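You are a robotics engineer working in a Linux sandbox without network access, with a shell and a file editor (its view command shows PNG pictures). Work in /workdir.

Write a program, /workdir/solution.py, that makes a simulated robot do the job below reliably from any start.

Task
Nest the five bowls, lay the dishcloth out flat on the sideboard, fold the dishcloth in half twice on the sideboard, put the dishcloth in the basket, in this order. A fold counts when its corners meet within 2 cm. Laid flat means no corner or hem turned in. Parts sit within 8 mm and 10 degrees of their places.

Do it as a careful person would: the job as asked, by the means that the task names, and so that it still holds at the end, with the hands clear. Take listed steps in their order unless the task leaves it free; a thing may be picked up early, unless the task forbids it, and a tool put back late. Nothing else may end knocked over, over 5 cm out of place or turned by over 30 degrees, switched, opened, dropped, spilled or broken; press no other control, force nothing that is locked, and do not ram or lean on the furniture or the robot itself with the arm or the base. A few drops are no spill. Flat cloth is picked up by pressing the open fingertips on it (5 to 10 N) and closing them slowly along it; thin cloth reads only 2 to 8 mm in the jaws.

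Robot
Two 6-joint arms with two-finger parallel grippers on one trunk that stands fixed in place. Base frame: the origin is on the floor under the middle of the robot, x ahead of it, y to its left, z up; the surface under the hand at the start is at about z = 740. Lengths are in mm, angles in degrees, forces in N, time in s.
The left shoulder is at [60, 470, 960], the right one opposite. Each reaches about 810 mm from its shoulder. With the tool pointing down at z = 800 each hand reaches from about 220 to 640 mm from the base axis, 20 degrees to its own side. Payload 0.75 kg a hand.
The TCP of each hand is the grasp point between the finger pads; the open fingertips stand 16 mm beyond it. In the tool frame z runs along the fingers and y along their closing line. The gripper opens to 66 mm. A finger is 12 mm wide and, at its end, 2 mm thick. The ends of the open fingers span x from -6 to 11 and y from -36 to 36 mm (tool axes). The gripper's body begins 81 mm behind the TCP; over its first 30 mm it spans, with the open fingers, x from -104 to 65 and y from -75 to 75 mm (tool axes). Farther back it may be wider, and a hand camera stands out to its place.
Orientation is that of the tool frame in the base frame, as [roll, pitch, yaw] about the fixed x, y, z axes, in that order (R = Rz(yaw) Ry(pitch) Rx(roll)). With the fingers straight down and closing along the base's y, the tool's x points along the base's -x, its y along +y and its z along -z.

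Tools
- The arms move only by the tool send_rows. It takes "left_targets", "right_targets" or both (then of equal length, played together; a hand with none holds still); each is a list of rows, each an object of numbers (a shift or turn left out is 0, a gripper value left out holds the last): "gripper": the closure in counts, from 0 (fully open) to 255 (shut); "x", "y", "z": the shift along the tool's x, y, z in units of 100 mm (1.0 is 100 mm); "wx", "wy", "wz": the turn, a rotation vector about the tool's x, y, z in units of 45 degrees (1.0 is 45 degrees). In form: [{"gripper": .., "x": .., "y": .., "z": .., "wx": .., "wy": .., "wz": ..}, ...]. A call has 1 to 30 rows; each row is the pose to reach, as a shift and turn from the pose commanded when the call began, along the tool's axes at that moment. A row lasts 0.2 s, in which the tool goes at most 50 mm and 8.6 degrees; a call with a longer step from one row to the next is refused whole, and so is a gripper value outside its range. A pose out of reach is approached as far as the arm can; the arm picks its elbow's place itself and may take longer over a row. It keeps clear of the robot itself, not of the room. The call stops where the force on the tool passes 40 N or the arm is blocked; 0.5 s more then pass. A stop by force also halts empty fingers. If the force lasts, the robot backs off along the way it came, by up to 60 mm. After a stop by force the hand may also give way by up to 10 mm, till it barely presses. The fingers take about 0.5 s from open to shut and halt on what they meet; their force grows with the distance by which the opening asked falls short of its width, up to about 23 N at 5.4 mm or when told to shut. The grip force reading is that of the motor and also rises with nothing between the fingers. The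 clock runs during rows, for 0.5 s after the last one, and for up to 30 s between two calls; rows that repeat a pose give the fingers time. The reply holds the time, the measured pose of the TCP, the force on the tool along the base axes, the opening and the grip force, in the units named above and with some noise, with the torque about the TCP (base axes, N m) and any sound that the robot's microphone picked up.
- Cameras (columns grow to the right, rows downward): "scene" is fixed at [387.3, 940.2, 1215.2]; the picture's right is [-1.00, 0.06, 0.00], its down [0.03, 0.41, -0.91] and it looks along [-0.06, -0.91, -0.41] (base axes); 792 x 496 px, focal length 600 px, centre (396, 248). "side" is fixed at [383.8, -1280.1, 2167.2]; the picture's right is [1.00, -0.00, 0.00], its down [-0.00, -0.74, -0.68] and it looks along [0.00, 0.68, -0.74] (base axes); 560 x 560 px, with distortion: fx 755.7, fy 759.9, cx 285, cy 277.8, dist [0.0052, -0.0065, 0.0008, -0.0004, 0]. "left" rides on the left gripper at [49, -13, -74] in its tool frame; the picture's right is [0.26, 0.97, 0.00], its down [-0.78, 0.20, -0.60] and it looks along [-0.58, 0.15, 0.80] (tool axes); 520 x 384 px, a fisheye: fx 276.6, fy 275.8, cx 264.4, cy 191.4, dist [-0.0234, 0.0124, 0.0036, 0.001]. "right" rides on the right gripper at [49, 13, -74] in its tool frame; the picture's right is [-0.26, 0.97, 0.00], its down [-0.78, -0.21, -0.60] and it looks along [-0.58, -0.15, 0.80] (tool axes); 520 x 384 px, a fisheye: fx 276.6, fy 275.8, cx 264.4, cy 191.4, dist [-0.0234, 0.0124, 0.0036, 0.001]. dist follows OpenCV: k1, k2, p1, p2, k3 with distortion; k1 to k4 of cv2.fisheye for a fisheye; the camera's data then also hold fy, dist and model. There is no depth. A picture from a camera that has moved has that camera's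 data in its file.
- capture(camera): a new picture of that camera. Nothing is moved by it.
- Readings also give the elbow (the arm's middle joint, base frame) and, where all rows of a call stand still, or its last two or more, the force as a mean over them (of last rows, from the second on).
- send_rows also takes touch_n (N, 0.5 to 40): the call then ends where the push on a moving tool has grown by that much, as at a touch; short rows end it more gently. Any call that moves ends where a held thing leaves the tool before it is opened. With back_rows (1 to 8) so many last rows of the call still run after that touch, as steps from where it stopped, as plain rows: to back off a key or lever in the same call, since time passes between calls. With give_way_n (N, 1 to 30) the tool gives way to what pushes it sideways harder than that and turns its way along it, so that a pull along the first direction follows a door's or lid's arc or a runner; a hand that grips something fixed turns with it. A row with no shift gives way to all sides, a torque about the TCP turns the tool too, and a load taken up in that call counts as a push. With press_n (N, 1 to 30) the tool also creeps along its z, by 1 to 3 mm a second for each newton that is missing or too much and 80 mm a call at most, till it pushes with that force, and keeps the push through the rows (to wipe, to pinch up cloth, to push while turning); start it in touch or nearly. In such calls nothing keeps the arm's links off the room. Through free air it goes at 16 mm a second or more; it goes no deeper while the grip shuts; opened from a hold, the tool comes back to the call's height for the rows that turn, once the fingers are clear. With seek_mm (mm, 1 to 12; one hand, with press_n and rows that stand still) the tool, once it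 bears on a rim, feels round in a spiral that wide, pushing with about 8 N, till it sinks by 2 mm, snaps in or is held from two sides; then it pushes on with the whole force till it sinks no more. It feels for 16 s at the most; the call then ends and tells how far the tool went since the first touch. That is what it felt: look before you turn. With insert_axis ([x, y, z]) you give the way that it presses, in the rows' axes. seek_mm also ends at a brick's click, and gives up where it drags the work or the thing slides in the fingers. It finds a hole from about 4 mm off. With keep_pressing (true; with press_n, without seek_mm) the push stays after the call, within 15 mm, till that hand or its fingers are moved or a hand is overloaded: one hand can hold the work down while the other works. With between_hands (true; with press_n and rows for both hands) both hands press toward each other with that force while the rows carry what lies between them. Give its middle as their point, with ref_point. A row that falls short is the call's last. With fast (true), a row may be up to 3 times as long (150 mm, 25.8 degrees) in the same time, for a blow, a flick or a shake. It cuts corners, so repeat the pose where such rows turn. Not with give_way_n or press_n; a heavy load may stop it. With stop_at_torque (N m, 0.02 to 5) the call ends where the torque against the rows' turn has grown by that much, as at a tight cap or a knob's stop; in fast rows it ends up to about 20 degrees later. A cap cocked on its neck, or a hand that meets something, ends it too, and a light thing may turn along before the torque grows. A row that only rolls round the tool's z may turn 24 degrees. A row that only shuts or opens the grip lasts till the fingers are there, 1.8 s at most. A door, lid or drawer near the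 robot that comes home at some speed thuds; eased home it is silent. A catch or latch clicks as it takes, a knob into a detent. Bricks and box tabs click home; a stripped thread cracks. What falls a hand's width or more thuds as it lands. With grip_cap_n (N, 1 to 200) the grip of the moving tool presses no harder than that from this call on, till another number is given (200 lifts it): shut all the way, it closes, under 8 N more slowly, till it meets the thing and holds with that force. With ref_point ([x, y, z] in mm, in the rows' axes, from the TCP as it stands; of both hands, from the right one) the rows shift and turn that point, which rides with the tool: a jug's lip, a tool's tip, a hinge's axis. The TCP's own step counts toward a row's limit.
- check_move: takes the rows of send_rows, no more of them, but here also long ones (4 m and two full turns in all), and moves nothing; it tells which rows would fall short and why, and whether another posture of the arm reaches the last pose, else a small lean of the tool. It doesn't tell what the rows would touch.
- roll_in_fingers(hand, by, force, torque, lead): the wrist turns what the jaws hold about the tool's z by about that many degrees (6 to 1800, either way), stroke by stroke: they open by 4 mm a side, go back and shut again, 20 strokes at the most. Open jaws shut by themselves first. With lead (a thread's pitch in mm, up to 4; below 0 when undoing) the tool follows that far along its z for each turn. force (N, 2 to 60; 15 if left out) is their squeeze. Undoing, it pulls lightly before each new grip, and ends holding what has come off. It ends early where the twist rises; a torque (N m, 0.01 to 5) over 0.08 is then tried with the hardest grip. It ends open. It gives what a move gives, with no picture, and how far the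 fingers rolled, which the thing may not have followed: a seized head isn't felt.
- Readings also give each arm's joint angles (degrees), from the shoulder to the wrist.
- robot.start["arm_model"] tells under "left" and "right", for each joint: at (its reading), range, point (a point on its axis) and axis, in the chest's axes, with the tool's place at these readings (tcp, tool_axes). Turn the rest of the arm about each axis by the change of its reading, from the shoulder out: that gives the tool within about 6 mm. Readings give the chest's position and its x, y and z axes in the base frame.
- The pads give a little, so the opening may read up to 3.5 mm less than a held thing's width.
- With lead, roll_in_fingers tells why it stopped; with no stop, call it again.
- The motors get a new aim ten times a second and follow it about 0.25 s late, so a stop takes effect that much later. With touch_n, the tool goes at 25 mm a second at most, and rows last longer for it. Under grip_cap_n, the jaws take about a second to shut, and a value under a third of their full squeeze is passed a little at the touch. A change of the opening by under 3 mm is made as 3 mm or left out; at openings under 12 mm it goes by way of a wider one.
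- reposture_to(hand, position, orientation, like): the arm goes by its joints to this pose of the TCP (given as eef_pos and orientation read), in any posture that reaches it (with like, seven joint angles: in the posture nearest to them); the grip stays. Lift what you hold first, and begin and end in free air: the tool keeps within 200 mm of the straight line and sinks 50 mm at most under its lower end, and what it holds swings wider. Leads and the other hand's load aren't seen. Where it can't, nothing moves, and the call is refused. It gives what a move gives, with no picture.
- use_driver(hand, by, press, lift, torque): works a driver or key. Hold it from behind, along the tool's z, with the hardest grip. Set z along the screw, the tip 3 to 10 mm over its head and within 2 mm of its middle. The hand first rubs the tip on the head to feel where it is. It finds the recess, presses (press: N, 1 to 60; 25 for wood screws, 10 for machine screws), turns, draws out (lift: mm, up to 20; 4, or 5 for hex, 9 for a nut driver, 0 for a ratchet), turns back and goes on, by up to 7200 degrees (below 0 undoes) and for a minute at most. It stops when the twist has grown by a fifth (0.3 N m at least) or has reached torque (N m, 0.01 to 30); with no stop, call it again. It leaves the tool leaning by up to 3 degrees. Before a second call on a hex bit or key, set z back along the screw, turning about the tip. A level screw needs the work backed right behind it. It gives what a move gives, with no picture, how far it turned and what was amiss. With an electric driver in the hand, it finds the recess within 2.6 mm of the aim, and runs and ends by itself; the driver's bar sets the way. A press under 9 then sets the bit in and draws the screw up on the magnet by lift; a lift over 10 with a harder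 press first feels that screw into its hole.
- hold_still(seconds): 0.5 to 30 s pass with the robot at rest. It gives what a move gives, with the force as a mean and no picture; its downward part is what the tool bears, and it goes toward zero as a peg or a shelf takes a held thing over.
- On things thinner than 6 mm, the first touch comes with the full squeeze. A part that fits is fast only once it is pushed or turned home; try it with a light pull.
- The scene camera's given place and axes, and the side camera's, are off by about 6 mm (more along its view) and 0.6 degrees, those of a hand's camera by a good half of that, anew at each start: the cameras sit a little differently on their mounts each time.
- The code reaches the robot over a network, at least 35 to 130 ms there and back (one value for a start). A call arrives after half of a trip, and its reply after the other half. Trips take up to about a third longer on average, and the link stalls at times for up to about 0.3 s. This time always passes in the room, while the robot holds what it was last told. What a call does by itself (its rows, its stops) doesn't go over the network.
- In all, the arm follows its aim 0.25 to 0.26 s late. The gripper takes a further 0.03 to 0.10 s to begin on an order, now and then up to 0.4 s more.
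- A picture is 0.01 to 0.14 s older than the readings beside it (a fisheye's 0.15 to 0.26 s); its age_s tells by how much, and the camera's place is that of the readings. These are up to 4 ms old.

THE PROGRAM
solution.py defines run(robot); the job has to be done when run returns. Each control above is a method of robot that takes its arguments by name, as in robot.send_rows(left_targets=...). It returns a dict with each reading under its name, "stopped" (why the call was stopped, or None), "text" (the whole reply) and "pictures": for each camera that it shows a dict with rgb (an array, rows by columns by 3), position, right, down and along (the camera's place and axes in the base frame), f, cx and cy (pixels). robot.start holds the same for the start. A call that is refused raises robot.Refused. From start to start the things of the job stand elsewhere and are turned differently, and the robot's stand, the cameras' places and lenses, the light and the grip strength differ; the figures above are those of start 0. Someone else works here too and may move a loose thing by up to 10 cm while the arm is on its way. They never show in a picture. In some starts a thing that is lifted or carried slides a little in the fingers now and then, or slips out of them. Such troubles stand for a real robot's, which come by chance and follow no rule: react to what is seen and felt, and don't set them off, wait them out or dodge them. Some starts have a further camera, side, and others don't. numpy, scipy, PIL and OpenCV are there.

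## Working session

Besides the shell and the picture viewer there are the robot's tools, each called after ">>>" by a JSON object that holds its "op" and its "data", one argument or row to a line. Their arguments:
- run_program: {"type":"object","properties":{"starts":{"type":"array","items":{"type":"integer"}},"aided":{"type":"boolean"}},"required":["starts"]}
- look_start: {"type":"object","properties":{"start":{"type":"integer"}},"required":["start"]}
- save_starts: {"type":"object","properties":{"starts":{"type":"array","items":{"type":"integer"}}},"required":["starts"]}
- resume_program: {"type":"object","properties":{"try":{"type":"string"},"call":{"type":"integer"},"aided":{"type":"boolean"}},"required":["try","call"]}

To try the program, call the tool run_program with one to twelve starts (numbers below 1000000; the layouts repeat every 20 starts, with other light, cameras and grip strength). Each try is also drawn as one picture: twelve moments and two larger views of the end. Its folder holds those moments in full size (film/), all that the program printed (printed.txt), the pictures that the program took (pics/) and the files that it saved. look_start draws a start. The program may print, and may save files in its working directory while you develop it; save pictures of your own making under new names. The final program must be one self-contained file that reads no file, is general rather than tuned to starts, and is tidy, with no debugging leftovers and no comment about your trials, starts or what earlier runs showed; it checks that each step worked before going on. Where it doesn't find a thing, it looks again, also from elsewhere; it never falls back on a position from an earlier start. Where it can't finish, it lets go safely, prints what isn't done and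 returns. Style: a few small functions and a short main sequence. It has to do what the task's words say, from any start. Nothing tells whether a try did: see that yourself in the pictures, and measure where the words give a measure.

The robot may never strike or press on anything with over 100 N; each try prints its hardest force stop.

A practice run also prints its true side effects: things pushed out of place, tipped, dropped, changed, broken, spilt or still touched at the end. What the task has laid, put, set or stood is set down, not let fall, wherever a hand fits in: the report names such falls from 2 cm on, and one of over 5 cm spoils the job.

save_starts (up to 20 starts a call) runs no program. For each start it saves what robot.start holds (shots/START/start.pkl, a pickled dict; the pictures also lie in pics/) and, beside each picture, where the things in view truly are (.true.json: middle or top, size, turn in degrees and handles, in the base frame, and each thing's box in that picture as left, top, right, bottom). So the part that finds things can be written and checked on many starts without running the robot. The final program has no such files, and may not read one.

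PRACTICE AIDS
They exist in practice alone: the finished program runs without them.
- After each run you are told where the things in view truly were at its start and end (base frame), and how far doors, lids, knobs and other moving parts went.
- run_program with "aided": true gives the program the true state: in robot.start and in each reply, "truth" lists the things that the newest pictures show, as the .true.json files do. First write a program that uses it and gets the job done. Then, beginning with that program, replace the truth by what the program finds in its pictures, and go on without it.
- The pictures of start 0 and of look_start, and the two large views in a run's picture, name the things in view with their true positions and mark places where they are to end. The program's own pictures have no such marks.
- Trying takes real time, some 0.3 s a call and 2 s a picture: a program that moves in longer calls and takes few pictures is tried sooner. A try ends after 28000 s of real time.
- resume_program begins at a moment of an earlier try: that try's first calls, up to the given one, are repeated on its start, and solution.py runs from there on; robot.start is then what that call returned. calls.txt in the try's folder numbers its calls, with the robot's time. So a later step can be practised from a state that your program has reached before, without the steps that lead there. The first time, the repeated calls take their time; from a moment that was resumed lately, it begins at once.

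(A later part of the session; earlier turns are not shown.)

```bash
cd /workdir && cat src/3_view.py src/4_bowls.py
```

```text
# ---------------------------------------------------------------- pictures

FINGER_CORNER = np.array([9.0, 33.0, 15.0])   # an open finger's corner nearest to the camera
FINGER_HULL = np.array([[10, -1, 16], [-2, -1, 16], [10, 3, 16], [23, 18, -40], [30, 22, -50],
                        [30, -1, -50], [-17, -1, -55], [-12, 0, -80], [10, 30, -75]], float)


class View:
    """A hand camera's picture, with the arm's state when it was taken."""

    def __init__(self, picture, arm):
        self.arm, self.joints, self.width = arm, arm.joints, arm.width
        self.rgb = cv2.GaussianBlur(picture["rgb"].astype(np.float32), (0, 0), 0.7)
        hue, self.saturation, self.value = cv2.split(cv2.cvtColor(self.rgb, cv2.COLOR_RGB2HSV))
        self.hue = np.where(hue > 300, hue - 360, hue)
        self.focal = np.array([picture["f"], picture["fy"]])
        self.centre = np.array([picture["cx"], picture["cy"]])
        self.bend = np.r_[np.array(picture["dist"])[::-1], 1.0]
        self.place()

    def place(self):
        """Work out the camera's pose from the arm's present calibration."""
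        tcp, axes, _ = self.arm.chain(self.joints + self.arm.offset)
        self.tool = tcp, axes
        self.eye, self.axes = tcp + axes @ self.arm.mount[0], axes @ self.arm.mount[1]

    def pixels(self, points):
        local = (points - self.eye) @ self.axes
        angle = np.arctan2(np.linalg.norm(local[..., :2], axis=-1), local[..., 2])[..., None]
        return unit(local[..., :2]) * angle * np.polyval(self.bend, angle ** 2) * self.focal + self.centre

    def sights(self, pixels):
        """Directions of the pixels in the camera's own axes."""
        plane = (pixels - self.centre) / self.focal
        angle = bent = np.linalg.norm(plane, axis=-1, keepdims=True)
        for _ in range(4):
            angle = bent / np.polyval(self.bend, angle ** 2)
        return np.concatenate([unit(plane) * np.sin(angle), np.cos(angle)], axis=-1)

    def on_level(self, pixels, height=0.0):
        rays = self.sights(pixels) @ self.axes.T
        return self.eye + rays * (TOP + height - self.eye[2]) / np.minimum(rays[..., 2:], -1e-3)

    def tool_pixels(self, points):
        return self.pixels(self.tool[0] + points @ self.tool[1].T)

    def hidden(self):
        """Mask of the picture's border and of what the fingers cover."""
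        mask = np.ones(self.value.shape, np.uint8)
        mask[2:-2, 2:-2] = self.value[2:-2, 2:-2] < 12
        share = np.linspace(0, 1, 12)[:, None, None, None]
        for side in (-1, 1):
            hull = (FINGER_HULL + [0, self.width / 2, 0]) * [1, side, 1]
            lines = (hull[:, None] * share + hull * (1 - share)).reshape(-1, 3)
            cv2.fillConvexPoly(mask, cv2.convexHull(self.tool_pixels(lines).astype(np.int32)), 1)
        return grow(mask, 3)

    def coloured(self, low, high, least, most=1.0):
        """Mask of a range of hue and saturation."""
        return ((self.hue >= low) & (self.hue <= high) & (self.saturation >= least)
                & (self.saturation <= most) & (self.value > 20))

    def outline(self, contour, barred):
        """Sub-pixel sights along a contour, off the barred mask, weighted by the edge's sharpness."""
        along = np.roll(contour, -4, 0) - np.roll(contour, 4, 0)
        keep = ~barred[contour[:, 1], contour[:, 0]] & (np.arange(len(contour)) % 3 == 0)
        points, across = contour[keep], unit(along[keep, ::-1] * [-1.0, 1.0])
        if len(points) < 8:
            return np.zeros((0, 3)), np.zeros(0)
        steps = np.arange(-3, 3.1, 0.25)
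        profile = sample(self.rgb, points[:, None] + across[:, None] * steps[:, None])
        slope = np.linalg.norm(profile[:, 4:] - profile[:, :-4], axis=2)
        peak = np.maximum(slope - 0.85 * slope.max(1, keepdims=True), 0) + 1e-9
        shift = peak @ steps[2:-2] / peak.sum(1)
        return self.sights(points + across * shift[:, None]), np.clip(slope.max(1) / 15, 0.1, 1)


def sample(image, pixels):
    pixels = pixels.astype(np.float32)
    return cv2.remap(image, pixels[..., 0], pixels[..., 1], cv2.INTER_LINEAR)


def disc(radius):
    return cv2.getStructuringElement(cv2.MORPH_ELLIPSE, (2 * radius + 1,) * 2)


def grow(mask, radius):
    return cv2.dilate(mask.astype(np.uint8), disc(radius)) > 0


def shrink(mask, radius):
    return cv2.erode(mask.astype(np.uint8), disc(radius)) > 0


def contours(mask, least_area):
    """Outer contours of a mask, the largest first."""
    found, _ = cv2.findContours(mask.astype(np.uint8), cv2.RETR_EXTERNAL, cv2.CHAIN_APPROX_NONE)
    found = sorted(found, key=cv2.contourArea, reverse=True)
    return [contour[:, 0] for contour in found if cv2.contourArea(contour) >= least_area]


# ---------------------------------------------------------------- seeing the bowls

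class Bowl:
    """A bowl of the set: a cone's frustum of known size and colour, and where its foot is."""

    def __init__(self, name, rim, height, foot, colour):
        self.name, self.rim, self.height, self.colour = name, rim, height, colour
        self.flare = (rim - foot) / height
        self.place = None

    def blob(self, view, within):
        """Contour of the largest patch of its colour near its place (anywhere, if that is unknown)."""
        mask = shrink(grow(view.coloured(*self.colour), 1), 1)
        best, best_size = None, 0.0
        for contour in contours(mask, 120):
            middle = view.on_level(contour.mean(0), 0.7 * self.height)
            if self.place is not None and np.linalg.norm((middle - self.place)[:2]) > within:
                continue
            filled = cv2.fillPoly(np.zeros(mask.shape, np.uint8), [contour], 1)
            size = (cv2.distanceTransform(filled, cv2.DIST_L2, 3).max()
                    * np.linalg.norm(middle - view.eye) / view.focal[0])
            if best_size < size < 1.6 * self.rim and size > (0.25 if within < 99 else 0.62) * self.rim:
                best, best_size = contour, size
        return best

    def barred(self, view, bowls):
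        """Mask of where the fingers or a bowl that stands elsewhere may cut its outline."""
        mask = view.hidden()
        for other in bowls:
            if other is not self and np.linalg.norm((other.place - self.place)[:2]) > 25:
                mask |= grow(shrink(view.coloured(*other.colour), 2), 4)
        return mask

    def sightings(self, view, bowls, within):
        """Sights along its outline, and their weights."""
        contour = self.blob(view, within)
        if contour is None:
            return np.zeros((0, 3)), np.zeros(0)
        return view.outline(contour, self.barred(view, bowls))

    def misses(self, view, sights, foot, axes=np.eye(3)):
        """By how many pixels the sights pass outside its silhouette, with its foot there."""
        eye, rays = (view.eye - foot) @ axes, sights @ view.axes.T @ axes
        drift = rays[:, :2] / np.minimum(rays[:, 2:], -0.02)
        start, pace = eye[:2] - drift * eye[2], np.linalg.norm(drift, axis=1) + 1e-9
        along = (start * drift).sum(1) / pace
        aside = np.sqrt(np.maximum((start ** 2).sum(1) - along ** 2, 0))
        ratio = np.minimum(self.flare / pace, 0.9999)
        height = np.clip((aside * ratio / np.sqrt(1 - ratio ** 2) - along) / pace, 0, self.height)
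        point = start + drift * height[:, None]
        gap = np.linalg.norm(point, axis=1) - self.rim + self.flare * (self.height - height)
        distance = np.hypot(np.linalg.norm(point - eye[:2], axis=1), eye[2] - height)
        return gap / np.hypot(1, (unit(point) * drift).sum(1)) / distance * view.focal[0]


def bowl_set():
    """The five bowls, the largest first."""
    return [Bowl("blue", 55.7, 50.3, 46.2, (196, 240, 0.30)),
            Bowl("green", 47.7, 46.4, 37.8, (76, 160, 0.30)),
            Bowl("yellow", 40.2, 42.5, 30.8, (34, 64, 0.68)),
            Bowl("orange", 32.2, 38.6, 22.9, (14, 31, 0.72)),
            Bowl("red", 24.4, 34.8, 14.8, (-14, 12, 0.63))]


# ---------------------------------------------------------------- calibration

SURVEY = {  # fingertip place, yaw, lean and its heading: varied enough to tell the joints apart
    "right": [((380, -280, 960), 0, 0, 0), ((430, -90, 950), 90, 40, 90), ((380, 30, 975), 60, 25, 80),
              ((335, 20, 970), 20, 38, 80), ((370, 70, 895), 45, 35, 70), ((420, 90, 870), 90, 35, 70),
              ((370, -60, 885), 90, 0, 0), ((430, -30, 850), 0, 20, 0)],
    "left": [((365, 120, 900), -30, 22, -70), ((435, 150, 900), 60, 25, 90), ((405, 170, 925), 20, 22, 90),
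             ((470, 260, 935), 0, -15, 0), ((435, 325, 875), -70, 20, -90), ((385, 255, 865), 0, 20, 0),
             ((400, 200, 865), -90, 0, 0), ((370, 250, 980), 0, 0, 0)]}
WOOD = (16, 44, 0.27, 0.68)


def finger_corners(views):
    """Pixels of the two open fingers' corners: the dark shapes that stay put in all the views."""
    steady = np.percentile([view.value for view in views], 75, axis=0).astype(np.float32)
    corners = []
    for side in (-1, 1):
        corner = FINGER_CORNER * [1, side, 1]
        expected, beyond = views[0].tool_pixels(np.array([corner, corner + [1.2, -0.6 * side, 0.6]]))
        left, top = expected.astype(int) - 40
        window = cv2.resize(steady[top:top + 100, left:left + 80], None, fx=4, fy=4)
        split, _ = cv2.threshold(window.astype(np.uint8), 0, 1, cv2.THRESH_OTSU)
        split = (np.median(window[window <= split]) + np.percentile(window[window > split], 15)) / 2
        contour = contours(window < split, 0)[0]
        ahead = contour @ unit(beyond - expected)
        corners.append((contour[ahead > ahead.max() - 2].mean(0) - 1.5) / 4 + (left, top))
    return np.array(corners)


def board_sightings(view, bowls):
    """Sights along the outline of the bare wood."""
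    barred = view.hidden()
    for bowl in bowls:
        barred |= grow(shrink(view.coloured(*bowl.colour), 1), 6)
    found = [view.outline(contour, barred)[0] for contour in contours(shrink(grow(
        view.coloured(*WOOD), 1), 1), 1500)]
    sights = np.vstack(found + [np.zeros((0, 3))])
    rays = sights @ view.axes.T
    points = view.eye + rays * (TOP - view.eye[2]) / np.minimum(rays[:, 2:], -1e-3)
    near = (np.linalg.norm(points - view.eye, axis=1) < 550) & (abs(points[:, 1]) < 420)
    return sights[near], points[near, 0]


def commonest(values, low, high):
    marks = np.arange(low, high)
    return float(marks[np.argmax([(abs(values - mark) < 3).sum() for mark in marks])])


def adjust(body, bowls, views, nominal, corners, state, within, scales):
    """Fit joint offsets, camera mounts, the bowls' places and the top's edges to all the views."""
    def apply(x):
        for arm, part in zip(body.arms, (x[:12], x[12:24])):
            arm.offset = part[:6]
            arm.mount = (nominal[arm][0] + part[6:9], nominal[arm][1] @ turn(part[9:]))
        for bowl, xy in zip(bowls, x[24:34].reshape(5, 2)):
            bowl.place = at(xy)
        body.front, body.wall = x[34:]
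        for view in views:
            view.place()

    def residuals(x):
        apply(x)
        parts = []
        for arm in body.arms:
            view = next(view for view in views if view.arm is arm)
            miss = view.tool_pixels(FINGER_CORNER * [[1, -1, 1], [1, 1, 1]]) - corners[arm]
            parts += [miss.ravel() / 2] * 60
        parts += [bowl.misses(view, sights, bowl.place) * weight for view, bowl, sights, weight in rims]
        for view, edge, sights in edges:
            normal = unit(np.cross([0, 1, 0], at((x[34 + edge], 0)) - view.eye))
            parts.append(0.6 * view.focal[0] * sights @ view.axes.T @ normal)
        return np.concatenate(parts)

    apply(state)
    rims = [(view, bowl, *bowl.sightings(view, bowls, within)) for view in views for bowl in bowls]
    wood = [(view, *board_sightings(view, bowls)) for view in views]
    depths = np.concatenate([xs for _, _, xs in wood])
    state = np.r_[state[:34], commonest(depths, 200, 320), commonest(depths, 580, 700)]
    edges = [(view, edge, sights[abs(xs - state[34 + edge]) < within / 4])
             for view, sights, xs in wood for edge in (0, 1) if within < 60]
    spread = np.r_[np.tile([3, 2, 2, 6, 3, 5, 5, 5, 5, 0.35, 0.35, 0.35], 2), np.full(12, 40.0)]
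    state = fit(residuals, np.r_[np.zeros(24), state[24:]], spread, scales, state)
    apply(state)
    return state


def calibrate(body, bowls, views):
    nominal = {arm: arm.mount for arm in body.arms}
    corners = {arm: finger_corners([view for view in views if view.arm is arm]) for arm in body.arms}
    places = []
    for bowl in bowls:
        blobs = [(view, bowl.blob(view, np.inf)) for view in views]
        seen = [view.on_level(blob.mean(0), 0.7 * bowl.height) for view, blob in blobs if blob is not None]
        if len(seen) < 2:
            raise Unfinished(f"the {bowl.name} bowl was not found")
        places += list(np.median(seen, axis=0)[:2])
    state = np.r_[np.zeros(24), places, 0, 0]
    for within, scales in ((90, np.geomspace(30, 3, 8)), (50, (3, 2, 1.5, 1)), (30, [0.7] * 6)):
        state = adjust(body, bowls, views, nominal, corners, state, within, scales)


def survey(body):
    """Pictures of the sideboard from both hands in varied postures."""
    views = []
    for arm in (body.right, body.left):
        for place, *angles in SURVEY[arm.name]:
            body.go({arm: [(np.array(place, float), pointing(*angles))]}, rest=2, width=OPEN)
            arm.sag = arm.sag + 0.3 * (arm.aim - arm.joints)
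            views.append(body.look(arm))
        if arm is body.right:
            body.go({arm: [body.park_pose(arm)]})
    return views


# ---------------------------------------------------------------- nesting the bowls

BITE = 11.0                                   # how far the fingertips go down a bowl's wall
CARRY = 62.0                                  # height of a carried bowl's foot: over all the rims
NARROWING = np.geomspace(12, 0.8, 10)
WATCH = at((380, -90), 170), pointing(90, 32, 90)     # from here the right hand sees the bowls
NEST_Y = 320.0                                # with the nest this far left, the cloth can be spread


def find_bowl(view, bowl, bowls, within=130):
    """Update the bowl's place from a view; False if it does not show there, standing upright."""
    sights, weights = bowl.sightings(view, bowls, within)
    if len(sights) < 18:
        return False
    height = bowl.place[2] - TOP
    middle = view.on_level(bowl.blob(view, within).mean(0), height + 0.7 * bowl.height)
    best, best_count = None, 0
    for start in (bowl.place, middle):
        xy = fit(lambda xy: bowl.misses(view, sights, at(xy, height)) * weights,
                 start[:2], (60, 60), NARROWING)
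        count = (abs(bowl.misses(view, sights, at(xy, height))) < 2.5).sum()
        if count > best_count:
            best, best_count = xy, count
    span = bowl.rim / np.linalg.norm(middle - view.eye) * view.focal[0]
    if best_count < max(0.45 * len(sights), 0.4 * span):
        return False
    bowl.place = at(best, height)
    return True


def search_bowl(body, bowl):
    """Look for a bowl from over its last place, then from over other parts of the sideboard."""
    bowl.place = at(bowl.place)
    for point in (bowl.place, at((400, 330)), at((520, 300)), at((480, 150)), at((360, 150))):
        view = overlook(body, body.left, point + 25 * UP, 270)
        for other in body.bowls:
            if other is not bowl and other.place[2] == TOP:
                find_bowl(view, other, body.bowls)
        if find_bowl(view, bowl, body.bowls, 250):
            return
    raise Unfinished(f"the {bowl.name} bowl was not found standing upright")


def rim_grip(bowl, foot, side, flip, lean):
    """Pose of the fingers astride the bowl's wall, at the heading that side names."""
    out = level(side)
    down, across = -unit(UP + bowl.flare * out), flip * unit(out - bowl.flare * UP)
    axes = np.column_stack([np.cross(across, down), across, down]) @ turn([0, lean, 0])
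    return foot + UP * (bowl.height - BITE) + out * (bowl.rim - 1.3 - bowl.flare * BITE), axes


def grip_cost(body, bowl, foot, side, flip, lean):
    """How awkward a grip is for the left arm."""
    pose = rim_grip(bowl, foot, side, flip, lean)
    facing = abs(bearing(-pose[1][:, 0]))
    if body.room(pose) < 8 or facing > 125:
        return np.inf
    ease = min(body.left.ease(pose), body.left.ease(shifted(pose, CARRY * UP)))
    return (np.inf if ease < 0 else max(0, 25 - ease) + max(0, 30 - body.room(pose))
            + 0.2 * abs(lean) + 0.02 * facing)


def plan_grip(body, bowl):
    """Choose a grip (side, flip, lean) that suits both the bowl's place and the nest's."""
    def crowding(side):
        finger = bowl.place + level(side) * (bowl.rim + 12)
        gap = min(apart(other.place, finger) - other.rim for other in body.bowls if other is not bowl)
        return 3 * max(0, 22 - gap)

    plans, sides = [], range(0, 360, 15)
    for flip in (-1, 1):
        for lean in (0, -12, 12, -24, 24):
            puts = np.array([grip_cost(body, bowl, body.bowls[0].place, side, flip, lean) for side in sides])
            for side in sides:
                cost = grip_cost(body, bowl, bowl.place, side, flip, lean) + crowding(side)
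                plans.append((cost + (puts + swing_cost(np.array(sides) - side)).min(), side, flip, lean))
    if not np.isfinite(min(plans)[0]):
        raise Unfinished(f"the {bowl.name} bowl is out of reach")
    return min(plans)[1:]


def swing_cost(degrees):
    swing = abs((degrees + 180) % 360 - 180)
    return np.where(swing <= 90, 0.05 * swing, np.inf)


def held_pose(view, bowl, bowls, grip):
    """Foot and axes of a held bowl as seen from the fingertips."""
    tip, axes = view.tool[0] + view.tool[1] @ TIP, view.tool[1]
    gripped = rim_grip(bowl, np.zeros(3), *grip)

    def hanging(x):
        spin = turn(x[3:]) @ gripped[1].T
        return x[:3] - spin @ gripped[0], spin

    def misses(x):
        foot, spin = hanging(x)
        return bowl.misses(view, sights, tip + axes @ foot, axes @ spin)

    x = np.zeros(6)
    contour = contours(shrink(grow(view.coloured(*bowl.colour), 1), 1), 1500)
    if contour:
        sights, weights = view.outline(np.vstack(contour[:2]), bowl.barred(view, bowls))
        if len(sights) >= 15:
            x = fit(lambda x: misses(x) * weights, x, (1, 0.4, 2, 1.5, 6, 1.5), 2 * NARROWING)
            trace("held", bowl.name, x.round(1), len(sights), (abs(misses(x)) < 3).mean().round(2))
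    return hanging(x)


def pick_bowl(body, bowl):
    """Line up over a bowl, take it by its rim and lift it; the grip that holds it."""
    arm = body.left
    for _ in range(5):
        planned, grip = bowl.place, plan_grip(body, bowl)
        lift = UP * (68 + BITE - bowl.height)
        travel(body, arm, shifted(rim_grip(bowl, planned, *grip), lift), width=OPEN, tolerance=2.5, rest=2)
        if not find_bowl(body.look(arm), bowl, body.bowls):
            search_bowl(body, bowl)
        elif apart(bowl.place, planned) < 12:
            break
        trace("MOVED", bowl.name, planned.round(), bowl.place.round())
    else:
        raise Unfinished(f"the {bowl.name} bowl could not be lined up")
    trace("pick", bowl.name, bowl.place.round(1), (bowl.place - planned).round(1), grip)
    pose = rim_grip(bowl, bowl.place, *grip)
    body.fingers([arm], 22)
    body.go({arm: [shifted(pose, 22 * unit(UP + bowl.flare * level(grip[0]))), pose]}, speed=70, tolerance=1.2)
    body.fingers([arm], 0, rows=4)
    carry(body, [{arm: shifted(pose, CARRY * UP)}], speed=90)
    return grip


def follow_nest(body, view):
    """If a view shows that the nest has been moved, note its new place and return True."""
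    base = body.bowls[0]
    before = base.place
    if not find_bowl(view, base, body.bowls) or apart(base.place, before) < 10:
        trace("watch", (base.place - before).round(1))
        base.place = before
        return False
    trace("NEST MOVED", before.round(), base.place.round())
    for bowl in body.bowls[1:]:
        if bowl.place[2] > TOP:
            bowl.place = bowl.place + base.place - before
    return True


def lower_into_nest(body, bowl, grip):
    """Carry the held bowl over the nest, which the other hand's camera watches, and set it in."""
    arm, base, host = body.left, body.bowls[0], body.bowls[body.bowls.index(bowl) - 1]
    for _ in range(4):
        put = min(range(0, 360, 15), key=lambda side: (
            grip_cost(body, bowl, base.place, side, *grip[1:]) + swing_cost(side - grip[0])))
        carry(body, [{arm: rim_grip(bowl, at(base.place, CARRY), put, *grip[1:])}], speed=130, tolerance=2)
        if not follow_nest(body, body.look(body.right)):
            break
    foot, upright = held_pose(body.look(arm), bowl, body.bowls, grip)
    tilt = np.cross(arm.goal[1] @ upright[:, 2], UP)
    axes = turn(unit(tilt) * np.degrees(np.arcsin(np.linalg.norm(tilt)))) @ arm.goal[1]
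    seat = base.height - bowl.height

    def station(height):
        return {arm: (at((host.place + base.place) / 2, height) - axes @ foot, axes)}

    carry(body, [station(CARRY), station(seat + 22)], speed=80, tolerance=1.2)
    body.go({arm: [station(seat + 5)[arm]]}, speed=40)
    body.go({arm: [shifted(arm.goal, -2 * level(put))]}, width=8, rest=3)
    body.go({arm: [shifted(arm.goal, 25 * unit(UP + bowl.flare * level(put)))]}, speed=60, rest=0)


def is_nested(body, bowl):
    """Look whether the bowl sits upright in the middle of the nest."""
    base, before = body.bowls[0], bowl.place
    for distance in (190, 250):
        view = overlook(body, body.left, at(base.place, 50), distance)
        bowl.place = at(base.place, base.height - bowl.height)
        if find_bowl(view, bowl, body.bowls, 60) and apart(bowl.place, base.place) < 9:
            trace("nested", bowl.name, (bowl.place - base.place).round(1))
            return True
        trace("NOT NESTED", bowl.name, (bowl.place - base.place).round(1))
        bowl.place = before
        follow_nest(body, view)
    return False


def nest_bowls(body):
    for bowl in body.bowls[1:]:
        for _ in range(4):
            try:
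                travel(body, body.right, WATCH, rest=0)
                lower_into_nest(body, bowl, pick_bowl(body, bowl))
            except Mishap as why:
                trace("MISHAP", why)
                bowl.place = at(body.left.pose[0])
                let_go(body, [body.left])
            if is_nested(body, bowl):
                break
            search_bowl(body, bowl)
        else:
            raise Unfinished(f"the {bowl.name} bowl could not be nested")


def make_room(body):
    """Push the nest to the left, cradled between the open fingertips, till the cloth has room."""
    arm, base = body.left, body.bowls[0]

    def cradle(foot_y, height):
        return at((base.place[0], foot_y - 44), height), pointing(90, 24, 90)

    for _ in range(3):
        if base.place[1] > NEST_Y - 25:
            return
        travel(body, arm, cradle(base.place[1] - 22, 75), width=OPEN, rest=2)
        if follow_nest(body, body.look(arm)):
            continue
        body.go({arm: [cradle(base.place[1] - 16, 18)]}, speed=70, tolerance=2)
        body.go({arm: [cradle(NEST_Y, 18)]}, speed=40, rest=2)
        body.go({arm: [cradle(NEST_Y - 20, 22), cradle(NEST_Y - 25, 80)]}, speed=70)
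        view = overlook(body, arm, at((base.place[0], NEST_Y), 50), 250)
        for bowl in body.bowls:
            bowl.place = np.array([bowl.place[0], NEST_Y, bowl.place[2]])
        follow_nest(body, view)
    raise Unfinished("the nest could not be pushed aside to make room for the cloth")
```

```bash
cd /workdir && cat src/5_cloth_view.py src/7_main.py dev/hook.py dev/n1.py
```

```text
# ---------------------------------------------------------------- seeing the cloth and the basket

LENGTH, BREADTH = 360.0, 280.0                # of the cloth
BASKET = np.array([271.0, 221.0, 43.0])       # its rim's length, breadth and height
CHECK = 20.0                                  # side of the cloth's checks; it creases along their borders


def nearest_border(view, point, heading):
    """The border between checks that passes a point most closely, across a heading; None if unclear."""
    along, aside = np.meshgrid(np.arange(-40, 40.0), np.arange(-14, 15.0, 2))
    hidden = view.hidden().astype(np.float32)
    redness = np.log((view.rgb[..., 0] + 5) / (view.rgb[..., 1] + 5))
    best = 0.0
    for slant in np.arange(-0.3, 0.31, 0.06):
        pixels = view.pixels(point + (along + slant * aside)[..., None] * level(heading)
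                             + aside[..., None] * level(heading + 90))
        weight = (1 - sample(hidden, pixels)) * np.cos(along * np.pi / 82)
        values = sample(redness, pixels)
        values -= (values * weight).sum(1, keepdims=True) / (weight.sum(1, keepdims=True) + 1e-6)
        wave = (values * weight * np.exp(1j * np.pi * along / CHECK)).sum()
        clarity = abs(wave) / np.sqrt((values ** 2 * weight).sum() * weight.sum() + 1e-6)
        if clarity > best:
            best, offset = clarity, (np.angle(wave) / np.pi * CHECK) % CHECK - CHECK / 2
    return point + offset * level(heading) if best > 0.4 else None


class Plan:
    """A view laid out on a level over the sideboard, a pixel to the mm, and the cloth in it."""
    LOW, SIZE = np.array([200, -560]), (480, 1000)

    def __init__(self, view, body, height=3.0):
        self.view, self.height = view, height
        xy = np.moveaxis(np.indices(self.SIZE), 0, -1) + self.LOW
        pixels = view.pixels(np.dstack([xy, np.full(self.SIZE, TOP + height)]))
        self.seen = sample((~view.hidden()).astype(np.float32), pixels) > 0.9
        logs = np.log(sample(view.rgb, pixels) + 4)
        self.redness, self.warmth = logs[..., 0] - logs[..., 1], logs[..., 1] - logs[..., 2]
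        board = (self.seen & (xy[..., 0] > body.front + 3) & (xy[..., 0] < body.wall - 3)
                 & (np.linalg.norm(xy - body.bowls[0].place[:2], axis=-1) > 60))
        checks = shrink(board & (self.redness - self.warmth > 0.36), 2)
        self.cloth = np.zeros(self.SIZE, bool)
        if checks.sum() > 500:
            cool = board & (self.warmth < np.median(self.warmth[checks]) + 0.14)
            near = cv2.distanceTransform((~checks).astype(np.uint8), cv2.DIST_L2, 3) < 42
            _, labels = cv2.connectedComponents(grow(shrink(cool & near, 2), 2).astype(np.uint8))
            self.cloth = labels == np.bincount(labels[checks], minlength=2)[1:].argmax() + 1
        self.points = np.argwhere(self.cloth) + self.LOW

    def probe(self, image, points):
        return sample(image.astype(np.float32), np.atleast_2d(points[..., :2] - self.LOW)[..., ::-1])

    def shows(self, point):
        """Whether all is in view for some way round a point."""
        return self.probe(shrink(self.seen, 8), point[None, None]).item() > 0.5

    def edge(self, point, heading):
        """Where the cloth ends on the way from a point of it toward a heading."""
        along, aside = np.meshgrid(np.arange(0, 220.0), np.arange(-12, 13.0, 3))
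        band = point + along[..., None] * level(heading) + aside[..., None] * level(heading + 90)
        return point + np.median(self.probe(self.cloth, band).sum(1)) * level(heading)

    def corner(self, heading):
        """The cloth's outermost point toward a heading."""
        reach = self.points @ level(heading)[:2]
        return at(self.points[reach > reach.max() - 2].mean(0) + 2 * level(heading)[:2], self.height)

    def basket(self):
        """Middle and heading of the basket, whose wicker is yellower than the wood; None if not seen."""
        yellowness = cv2.GaussianBlur(self.warmth - self.redness, (0, 0), 1.5)
        bare = self.seen & ~grow(self.cloth, 4)
        wood, wicker = np.percentile(yellowness[bare & (self.warmth > 0.25)], (15, 90))
        votes = np.clip(3 * (yellowness - wood) / (wicker - wood + 1e-6) - 1.3, -1, 1) * bare
        best, found = 0.3, None
        for heading in range(-20, 21, 2):
            outline = cv2.boxPoints(((150, 170), tuple(BASKET[1::-1]), -heading)) * 16
            stencil = cv2.fillPoly(np.zeros((340, 300), np.float32), [outline.astype(np.int32)], 1, shift=4)
            scores = cv2.matchTemplate(votes.astype(np.float32), stencil / stencil.sum(), cv2.TM_CCORR)
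            if scores.max() > best:
                best = scores.max()
                found = at(self.LOW + np.unravel_index(scores.argmax(), scores.shape) + (170, 150)), heading
        return found


def find_cloth(body):
    """A plan that shows the cloth, from over the middle of the sideboard or else from its ends."""
    for arm, xy in ((body.right, (410, -50)), (body.left, (410, 150)), (body.right, (410, -280))):
        plan = Plan(overlook(body, arm, at(xy), 360), body)
        if len(plan.points) > 5000:
            return plan
    raise Unfinished("the dishcloth was not found")


def see_corner(body, heading, guess):
    """The cloth's corner toward a heading, looked at from over it, and the plan that shows it."""
    for _ in range(4):
        plan = Plan(overlook(body, body.left if heading > 0 else body.right, guess, 260), body)
        corner = (plan if len(plan.points) > 2000 else find_cloth(body)).corner(heading)
        trace("corner", heading, guess[:2].round(), corner[:2].round(), plan.shows(corner), truly(body, corner))
        if plan.shows(corner) and apart(corner, guess) < 70:
            return corner, plan
        guess = corner
    raise Mishap("a corner of the dishcloth could not be seen")


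def find_basket(body):
    """Middle and heading of the basket, looked at from over it."""
    point = at((440, -330))
    for other in (at((440, -220)), at((380, -400)), at((500, -330)), point):
        found = Plan(overlook(body, body.right, point - [25, 0, 0], 310), body, BASKET[2]).basket()
        trace("basket", found)
        if found and apart(found[0], point) < 50:
            return found
        point = found[0] if found else other
    raise Unfinished("the basket was not found")


# ---------------------------------------------------------------- the job

def do_job(body):
    for arm in body.arms:
        body.begin(arm)
    calibrate(body, body.bowls, survey(body))
    trace([arm.offset.round(1).tolist() for arm in body.arms], round(body.front, 1), round(body.wall, 1), V)
    nest_bowls(body)
    make_room(body)
    checkpoint(body, "slid")
    corners = lay_flat(body)
    checkpoint(body, "flat", corners)
    fold_once(body, corners)
    checkpoint(body, "fold1")
    fold_again(body)
    checkpoint(body, "fold2")
    put_in_basket(body)


def run(robot):
    body = Body(robot)
    try:
        do_job(body)
    except (Unfinished, robot.Refused) as why:
        trace("UNFINISHED", why)
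        print(f"Not done: {why}.")
    let_go(body, body.arms)

# ---- development hook
import pickle, os, sys, traceback, time, re
_LOG=[]; _T=[0.0]; _B=[0]; _TR=open('trace.txt','w'); _TAP=[None]; _VIEWS=[]; _CMD=[]
np.set_printoptions(linewidth=200,suppress=True)
def trace(*a): print('%.0f #%d'%(_T[0],len(_LOG)+_B[0]),re.sub(r'np\.(?:float|int)\d+\(([^)]*)\)',r'\1',' '.join(map(str,a))),file=_TR,flush=True)
class Tap:
    def __init__(s,robot): s.robot=robot; s.start=robot.start; s.Refused=robot.Refused; s.truth=robot.start.get('truth'); _TAP[0]=s; s.cloth=None
    def __getattr__(s,n):
        def f(**k):
            r=getattr(s.robot,n)(**k)
            _T[0]=r.get('t',_T[0]); s.truth=r.get('truth',s.truth)
            s.cloth=next((t for t in s.truth or [] if t['name']=='dishcloth'),s.cloth)
            _LOG.append((n,{a:b for a,b in k.items() if 'targets' not in a},{a:b for a,b in r.items() if a!='pictures'}))
            if r.get('stopped') or n!='capture':
                extra=[l for l in r['text'].split('\n') if not l.startswith(('t:','left_','right_','chest')) and 'joints allow' not in l and not l.startswith('stops so far') and 'mean' not in l]
                if extra: trace('!!',n,' | '.join(extra)[:200])
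            return r
        return f
def truly(body=None,point=None):
    t=_TAP[0].cloth
    if t is None: return ''
    T=np.array(t['own_corners'])
    if point is not None:
        i=np.linalg.norm(T[:,:2]-point[:2],axis=1).argmin(); return 'err%d %s'%(i,(point-T[i])[:2].round().astype(int).tolist())
    spread=max(np.linalg.norm(p-q) for p in T for q in T); I=lambda x:np.round(x).astype(int).tolist()
    if spread<90: s='SPREAD %.1f at %s %s'%(spread,I(T.mean(0)),I(T-T.mean(0)))
    elif max(np.linalg.norm(T[3]-T[0]),np.linalg.norm(T[2]-T[1]))<90: s='GAPS %s %s NL %s NR %s'%(I(T[3]-T[0]),I(T[2]-T[1]),I(T[0]),I(T[1]))
    else: s=str(I(T))
    return '| %s top %d open %.2f'%(s,t['top_z'],t['lies_open'])
_look=Body.look
def _look2(self,arm):
    v=_look(self,arm); _VIEWS.append((len(_LOG),arm.name,v.joints,v.width,v.eye,v.axes,v.tool)); return v
Body.look=_look2
def scene(body): body.robot.capture(camera='scene')
def checkpoint(body,name,*things):
    st=dict(call=len(_LOG)+_B[0],arms=[dict(a.__dict__) for a in body.arms],front=body.front,wall=body.wall,bowls=[b.place for b in body.bowls],things=things)
    pickle.dump(st,open(name+'.pkl','wb')); trace('checkpoint',name,truly())
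def restore(robot,path):
    st=pickle.load(open(path,'rb')); body=Body.__new__(Body); body.robot=robot
    body.arms=tuple(Arm.__new__(Arm) for _ in range(2)); body.left,body.right=body.arms
    for a,d in zip(body.arms,st['arms']): a.__dict__.update(d)
    body.front,body.wall=st['front'],st['wall']; _B[0]=st['call']; body.bowls=bowl_set()
    for b,p in zip(body.bowls,st['bowls']): b.place=p
    return body,st['things']
_send=Body.send
def _send2(self,commands,grip=None,**o):
    r=_send(self,commands,grip,**o)
    for a in commands: _CMD.append((len(_LOG)+_B[0],a.name,a.command,a.aim,a.joints,a.force,a.width))
    return r
Body.send=_send2
main=run
def run(robot):
    try:
        vary(robot); main(Tap(robot))
    except Exception:
        trace(traceback.format_exc()[-900:]); print(traceback.format_exc()[-300:])
    pickle.dump((_LOG,_VIEWS),open('log.pkl','wb')); pickle.dump(_CMD,open('cmd.pkl','wb'))
def lot(robot,n): return int(robot.start['pictures']['scene']['rgb'].astype(int).sum())%n if 'scene' in robot.start.get('pictures',{}) else 0
V={}
def vary(robot):
    trace(os.getcwd())
    V.update([dict(w1=41,f1=9,half1=0),dict(w1=66,f1=5,half1=33)][lot(robot,2)])
```

```bash
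cd /workdir && cat src/6_cloth.py
```

```text
# ---------------------------------------------------------------- laying the cloth flat

FLAT = at((420, 5))                           # middle of the cloth when it lies spread
OUTWARD = (135, -135, -45, 45)                # to its corners: near left, near right, far right, far left


def touching(point, yaw, lean, heading):
    """Pose in which the lower edge of the leaning fingertips is at the point's height."""
    return point + UP * 5.5 * np.sin(np.radians(abs(lean))), pointing(yaw, lean, heading)


def draw(body, corners):
    """Press a fingertip on each of the corners {index: place} and slide it to where it belongs."""
    starts, ends = {}, {}
    for index, corner in corners.items():
        arm, out = body.left if OUTWARD[index] > 0 else body.right, level(OUTWARD[index])
        goal = FLAT + np.sign(out) * (BREADTH / 2, LENGTH / 2, 0) + 3 * out
        start, end = (at(point - 24 * out, 2) for point in (corner, goal))
        farthest = max(start, end, key=lambda point: apart(point, arm.points[0]))
        away = bearing(farthest - arm.points[0])
        lean = next((lean for lean in (0, 10, 20, 30) if arm.ease(touching(farthest, away, lean, away)) > 14), 35)
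        starts[arm], ends[arm] = touching(start, away, lean, away), touching(end, away, lean, away)
        travel(body, arm, shifted(starts[arm], 45 * UP), clearance=55, width=12, rest=0)
    body.go(raised(starts, 14), speed=80, tolerance=1.5)
    body.go(raised(starts, 2), speed=40, rest=0)
    body.go(raised(starts, 0), press=6)
    body.go(raised(ends, 0), press=6, speed=40, rest=2)
    body.go(raised(ends, 70), speed=70, rest=0)


def raised(poses, height):
    """Routes that take the hands to so high over their poses."""
    return {arm: [shifted(pose, height * UP)] for arm, pose in poses.items()}


def lies_flat(corners, plans):
    """Whether the cloth is as long, broad and large as it can be, and where it was drawn to."""
    sides = [apart(corners[i], corners[(i + 1) % 4]) for i in range(4)]
    area = np.any([plan.cloth for plan in plans], axis=0).sum() / (LENGTH * BREADTH)
    diagonals = [apart(corners[i], corners[i + 2]) for i in range(2)]
    trace("flat?", np.round(sides), np.round(diagonals), round(area, 3), truly(body=None))
    return (min(np.array(sides) - 2 * (LENGTH, BREADTH)) > -11 and area > 0.95
            and min(diagonals) > np.hypot(LENGTH, BREADTH) - 12 and apart(np.mean(corners, axis=0), FLAT) < 20)


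def lay_flat(body):
    """Draw the corners out, singly and then against each other, till the cloth lies flat; its corners."""
    plan = find_cloth(body)
    corners = [plan.corner(heading) for heading in OUTWARD]
    for count, indices in enumerate([(2,), (3,), (0,)] + [(3, 1), (2, 0)] * 5):
        if count >= 6:
            corners, plans = map(list, zip(*[see_corner(body, *each) for each in zip(OUTWARD, corners)]))
            if lies_flat(corners, plans):
                return corners
        else:
            for index in indices:
                corners[index], _ = see_corner(body, OUTWARD[index], corners[index])
        draw(body, {index: corners[index] for index in indices})
        trace("drawn", indices, truly(body))
        for index in indices:
            corners[index] = FLAT + np.sign(level(OUTWARD[index])) * (BREADTH / 2, LENGTH / 2, 0)
    raise Unfinished("the dishcloth would not lie flat")


# ---------------------------------------------------------------- pinching it up

def roll_of(axes):
    """By how many degrees the fingers' closing line is off level."""
    return np.degrees(np.arcsin(axes[2, 1]))


def press_level(body, poses, force, free):
    """Bear down with a force beyond the free loads, rolling each hand till both its fingertips bear."""
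    goals, push = dict(poses), dict.fromkeys(poses, 0.6 * force)
    for _ in range(6):
        commands = {}
        for arm, goal in goals.items():
            commands[arm], arm.aim, arm.lead = arm.commands_along([goal] * 2, push[arm])
        body.send(commands)
        rolls = {arm: roll_of(arm.pose[1]) for arm in poses}
        lacks = {arm: force - (arm.load - free[arm]) for arm in poses}
        if max(map(abs, rolls.values())) < 0.3 and max(lacks.values()) < 1:
            break
        for arm, (tip, axes) in goals.items():
            if abs(rolls[arm]) >= 0.3:
                goals[arm] = tip, turn(-rolls[arm] * unit(np.cross(axes[:, 1], UP))) @ axes
            push[arm] += 0.7 * max(lacks[arm], 0)
    trace("press", [((arm.pose[0] - poses[arm][0]).round(1).tolist(), round(arm.load - free[arm], 1), round(rolls[arm], 2)) for arm in poses])


def ease_off(body, arms, height):
    """Raise pressing fingertips till they have truly risen by a small height."""
    starts = {arm: arm.pose[0][2] for arm in arms}
    goals = {arm: (at(arm.goal[0], starts[arm] - TOP + height), arm.goal[1]) for arm in arms}
    for _ in range(6):
        body.move(raised(goals, 0), speed=30)
        lacks = {arm: starts[arm] + height - arm.pose[0][2] for arm in arms}
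        if max(lacks.values()) < 1.5:
            break
        goals = {arm: shifted(goals[arm], UP * lacks[arm] * (lacks[arm] >= 1.5)) for arm in arms}


def close_slowly(body, arms, width):
    """Close the fingers to an opening at 40 mm a second; False if the robot stopped that."""
    return body.fingers(arms, width, rows=max(2, round((max(arm.width for arm in arms) - width) / 8)))


def gather(body, poses, force=5, halfway=33):
    """Pinch up a ridge: press, close half way so that all layers buckle, ease off and shut."""
    arms = list(poses)
    body.go(raised(poses, 14), speed=80, tolerance=1.2)
    body.go(raised(poses, 4), speed=30)
    free = {arm: arm.load for arm in arms}
    for _ in range(3):
        press_level(body, poses, force, free)
        close_slowly(body, arms, halfway)
        if max(arm.width for arm in arms) < halfway + 6:
            break
    trace("closed", [(arm.width, round(arm.load - free[arm], 1)) for arm in arms], truly(body))
    if halfway:
        ease_off(body, arms, 4)
        for _ in range(3):
            if close_slowly(body, arms, 0):
                break
    trace("shut", [arm.width for arm in arms], truly(body))
    if not all(arm.holding for arm in arms):
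        raise Mishap("the fingers did not catch the dishcloth")


def release(body, arms):
    """Open the fingers a little and draw them back along themselves."""
    body.fingers(arms, 18)
    body.go({arm: [shifted(arm.goal, -55 * arm.goal[1][:, 2])] for arm in arms}, speed=60, rest=0)


# ---------------------------------------------------------------- folding it

STRIP = at((352, -50))                        # where the hands lay down the first crease
QUARTER = at((435, -10))                      # and the second


def hem_grip(body, arm, near, far):
    """Hover over the middle of the hem between two corners; the pose for pinching it there."""
    along = bearing(far - near)
    inward = along - 90 * arm.side
    middle = (near + far) / 2 + 19 * level(inward)
    travel(body, arm, shifted(touching(middle, inward - 11, 8, inward - 11), 45 * UP), 60, width=V["w1"], rest=2)
    view = body.look(arm)
    hem, border = Plan(view, body).edge(middle, inward + 180), nearest_border(view, middle, along)
    trace("hem", arm.name, round(apart(hem, middle), 1), None if border is None else (border - middle).round(1), truly(body))
    if abs(apart(hem, middle) - 19) > 14:
        raise Mishap("the dishcloth is no longer where it was laid")
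    spot = (middle if border is None else border) + (19 - apart(hem, middle)) * level(inward)
    return touching(at(spot, 2), inward - 11, 8, inward - 11)


def fold_once(body, corners):
    """Lift the cloth by the middles of its short hems, so that it hangs in half, and lay it down."""
    poses = {body.right: hem_grip(body, body.right, corners[1], corners[2]),
             body.left: hem_grip(body, body.left, corners[0], corners[3])}
    gather(body, poses, V["f1"], V["half1"])
    left, right = (poses[arm][0] for arm in body.arms)

    def station(middle, height, roll):
        return {arm: (at(middle + [0, arm.side * (apart(left, right) / 2 + 1.5), 0], height),
                      turn([0, -roll, 0]) @ pointing(-90 * arm.side, 8, -90 * arm.side)) for arm in body.arms}

    carry(body, [station((left + right) / 2, 150, 0), station(STRIP + [150, 0, 0], 145, 10)], tolerance=2.5)
    body.robot.hold_still(seconds=1)
    trace("hang", truly(body))
    carry(body, [station(STRIP + [ahead, 0, 0], height, roll) for ahead, height, roll in (
        (145, 130, 12), (115, 110, 15), (62, 68, 25), (18, 24, 32), (0, 10, 32))], speed=60)
    trace("low", [(arm.pose[0] - arm.goal[0]).round(1).tolist() for arm in body.arms], truly(body))
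    release(body, body.arms)


def strip_grips(body):
    """Look the once folded cloth over; the poses for pinching its middle line with both hands."""
    left, right = (see_corner(body, 45 * side, STRIP + [130, side * LENGTH / 2, 0])[0] for side in (1, -1))
    heading = bearing(left - right) - 90
    middle = at((left + right) / 2 - 55 * level(heading), 4)
    plan = Plan(overlook(body, body.right, middle, 220), body)
    hem = plan.edge(middle, heading)
    breadth = apart(hem, plan.edge(middle, heading + 180))
    trace("FOLD1", round(apart(left, right)), round(breadth), round(heading, 1), truly(body))
    if abs(apart(left, right) - LENGTH) > 25 or abs(breadth - BREADTH / 2) > 25:
        raise Mishap("the first fold did not come out even")
    poses = {}
    for arm, inside, lean in ((body.right, 22, 3), (body.left, 112, 33)):
        spot = hem - inside * level(heading)
        border = nearest_border(plan.view, spot, heading + 90)
        trace("border", None if border is None else (border - spot).round(1))
        poses[arm] = touching((spot if border is None else border) + 5 * level(heading), heading, lean, heading)
    return poses


def fold_again(body):
    """Lift the strip by its middle line, turn it and draw it back on over the front edge."""
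    left, right = body.arms
    poses = strip_grips(body)
    travel(body, right, shifted(poses[right], 30 * UP), clearance=60, width=OPEN)
    travel(body, left, shifted(poses[left], np.array([0, 130, 40])), clearance=60, width=OPEN, rest=0)
    body.go({left: [shifted(poses[left], 30 * UP)]}, speed=90)
    gather(body, poses)
    near, far = poses[left][0], poses[right][0]
    middle, facing = (near + far) / 2, bearing(far - near)

    def station(xy, height, heading, left_lean, right_lean, roll=0):
        reach = (apart(near, far) / 2 + 1.5) * level(heading)
        return {arm: (at(xy, height) - arm.side * reach, turn([0, roll, 0]) @ pointing(heading, lean, heading))
                for arm, lean in ((left, left_lean), (right, right_lean))}

    x, y, gap = *QUARTER[:2], body.front - 19
    carry(body, [station(middle, 30, facing, 33, 3), station(middle - [10, 0, 0], 100, facing, 33, 3),
                 station(middle - [20, 0, 0], 195, facing - 10, 33, 0), station((370, y - 25), 195, -45, 30, -10),
                 station((320, y - 10), 195, -70, 28, -20), station((gap, y), 195, -90, 25, -22)], tolerance=2.5)
    body.robot.hold_still(seconds=1)
    trace("hang", truly(body))
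    carry(body, [station((ahead, y), height, -90, 25, -22, roll) for ahead, height, roll in (
        (gap, 125, 0), (290, 75, 15), (340, 35, 24), (x - 15, 14, 24), (x, 11, 24))], speed=60)
    trace("low", [(arm.pose[0] - arm.goal[0]).round(1).tolist() for arm in body.arms], truly(body))
    release(body, body.arms)


# ---------------------------------------------------------------- putting it in the basket

def quarter_outline(body, point, height):
    """Plan of the twice folded cloth near a point, and its middle, if its outline is a tidy quarter."""
    plan = Plan(overlook(body, body.right, point - [20, 10, 0], 280), body, height)
    if len(plan.points) < 5000:
        raise Mishap("the folded dishcloth is not where it was laid")
    middle, sides, angle = cv2.minAreaRect(plan.points.astype(np.float32))
    trace("QUARTER", np.round(middle), np.round(sides), round(angle), len(plan.points), truly(body))
    if abs(np.sort(sides) - (BREADTH / 2, LENGTH / 2)).max() > 30:
        raise Mishap("the second fold did not come out even")
    return plan, at(middle)


def crease_pose(point, heading, roll=0, lean=15):
    """Pose of the right hand with its fingers closing across a crease that faces a heading."""
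    return point, turn(roll * level(heading + 90)) @ pointing(heading + 90, lean, heading + 90)


def take_quarter(body):
    """Pin the quarter behind its crease with one finger and scoop the crease up to it with the other."""
    arm = body.right
    plan, middle = quarter_outline(body, QUARTER - [70, 0, 0], 5)
    plan = Plan(plan.view, body, 20)
    ends = [plan.edge(middle + [0, y, 0], 0) for y in (-35, 15)]
    heading = np.clip(bearing(ends[1] - ends[0]) - 90, -15, 15)
    crease = (ends[0] + ends[1]) / 2
    trace("crease", crease.round(), round(heading, 1))
    start, end = (crease_pose(at(crease - inside * level(heading), 7), heading, 3) for inside in (6, 27))
    travel(body, arm, shifted(start, 45 * UP), clearance=70, width=52, rest=0)
    body.go({arm: [shifted(start, 18 * UP)]}, speed=60, tolerance=1.5)
    body.go({arm: [shifted(start, 4 * UP)]}, speed=40, rest=0)
    body.go({arm: [start]}, press=3, rest=2)
    shares = np.linspace(0, 1, 7)[1:]
    commands, arm.aim, arm.lead = arm.commands_along([between(start, end, share) for share in shares], 3)
    body.send({arm: commands}, list(52 - 42 * shares))
    body.fingers([arm], 0, rows=2)
    trace("shut", arm.width, truly(body))
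    if not arm.holding:
        raise Mishap("the fingers did not catch the dishcloth")
    return heading


def put_in_basket(body):
    """Swing the quarter round on the sideboard and draw it, crease first, over the basket's rim."""
    arm = body.right
    basket, turned = find_basket(body)
    facing = take_quarter(body)
    heading = turned - 90
    start, lane = at(arm.pose[0]), basket - 10 * level(turned)
    entry = lane - 150 * level(heading) + 25 * level(turned)
    swing = heading - 6 - facing
    pivot = (start + entry) / 2 + np.cross(UP, entry - start) / (2 * np.tan(np.radians(swing / 2)))
    stations = [crease_pose(at(pivot + turn(share * swing * UP) @ (start - pivot), height), facing + share * swing)
                for share, height in ((0.08, 20), (0.25, 35), (0.5, 50), (0.75, 70), (1, 78))]
    stations += [crease_pose(at(lane + ahead * level(heading) + aside * level(turned), height), heading, 0, lean)
                 for ahead, aside, height, lean in ((-70, 16, 78, 10), (0, 8, 68, 10), (45, 2, 35, 5), (66, 0, 14, 0))]
    carry(body, [{arm: pose} for pose in stations[:-1]], speed=50, tolerance=3)
    carry(body, [{arm: stations[-1]}], speed=50)
    trace("low", (arm.pose[0] - arm.goal[0]).round(1), truly(body))
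    release(body, [arm])
    _, middle = quarter_outline(body, basket, 12)
    if apart(middle, basket) > 35:
        raise Unfinished("the dishcloth is not wholly in the basket")
```

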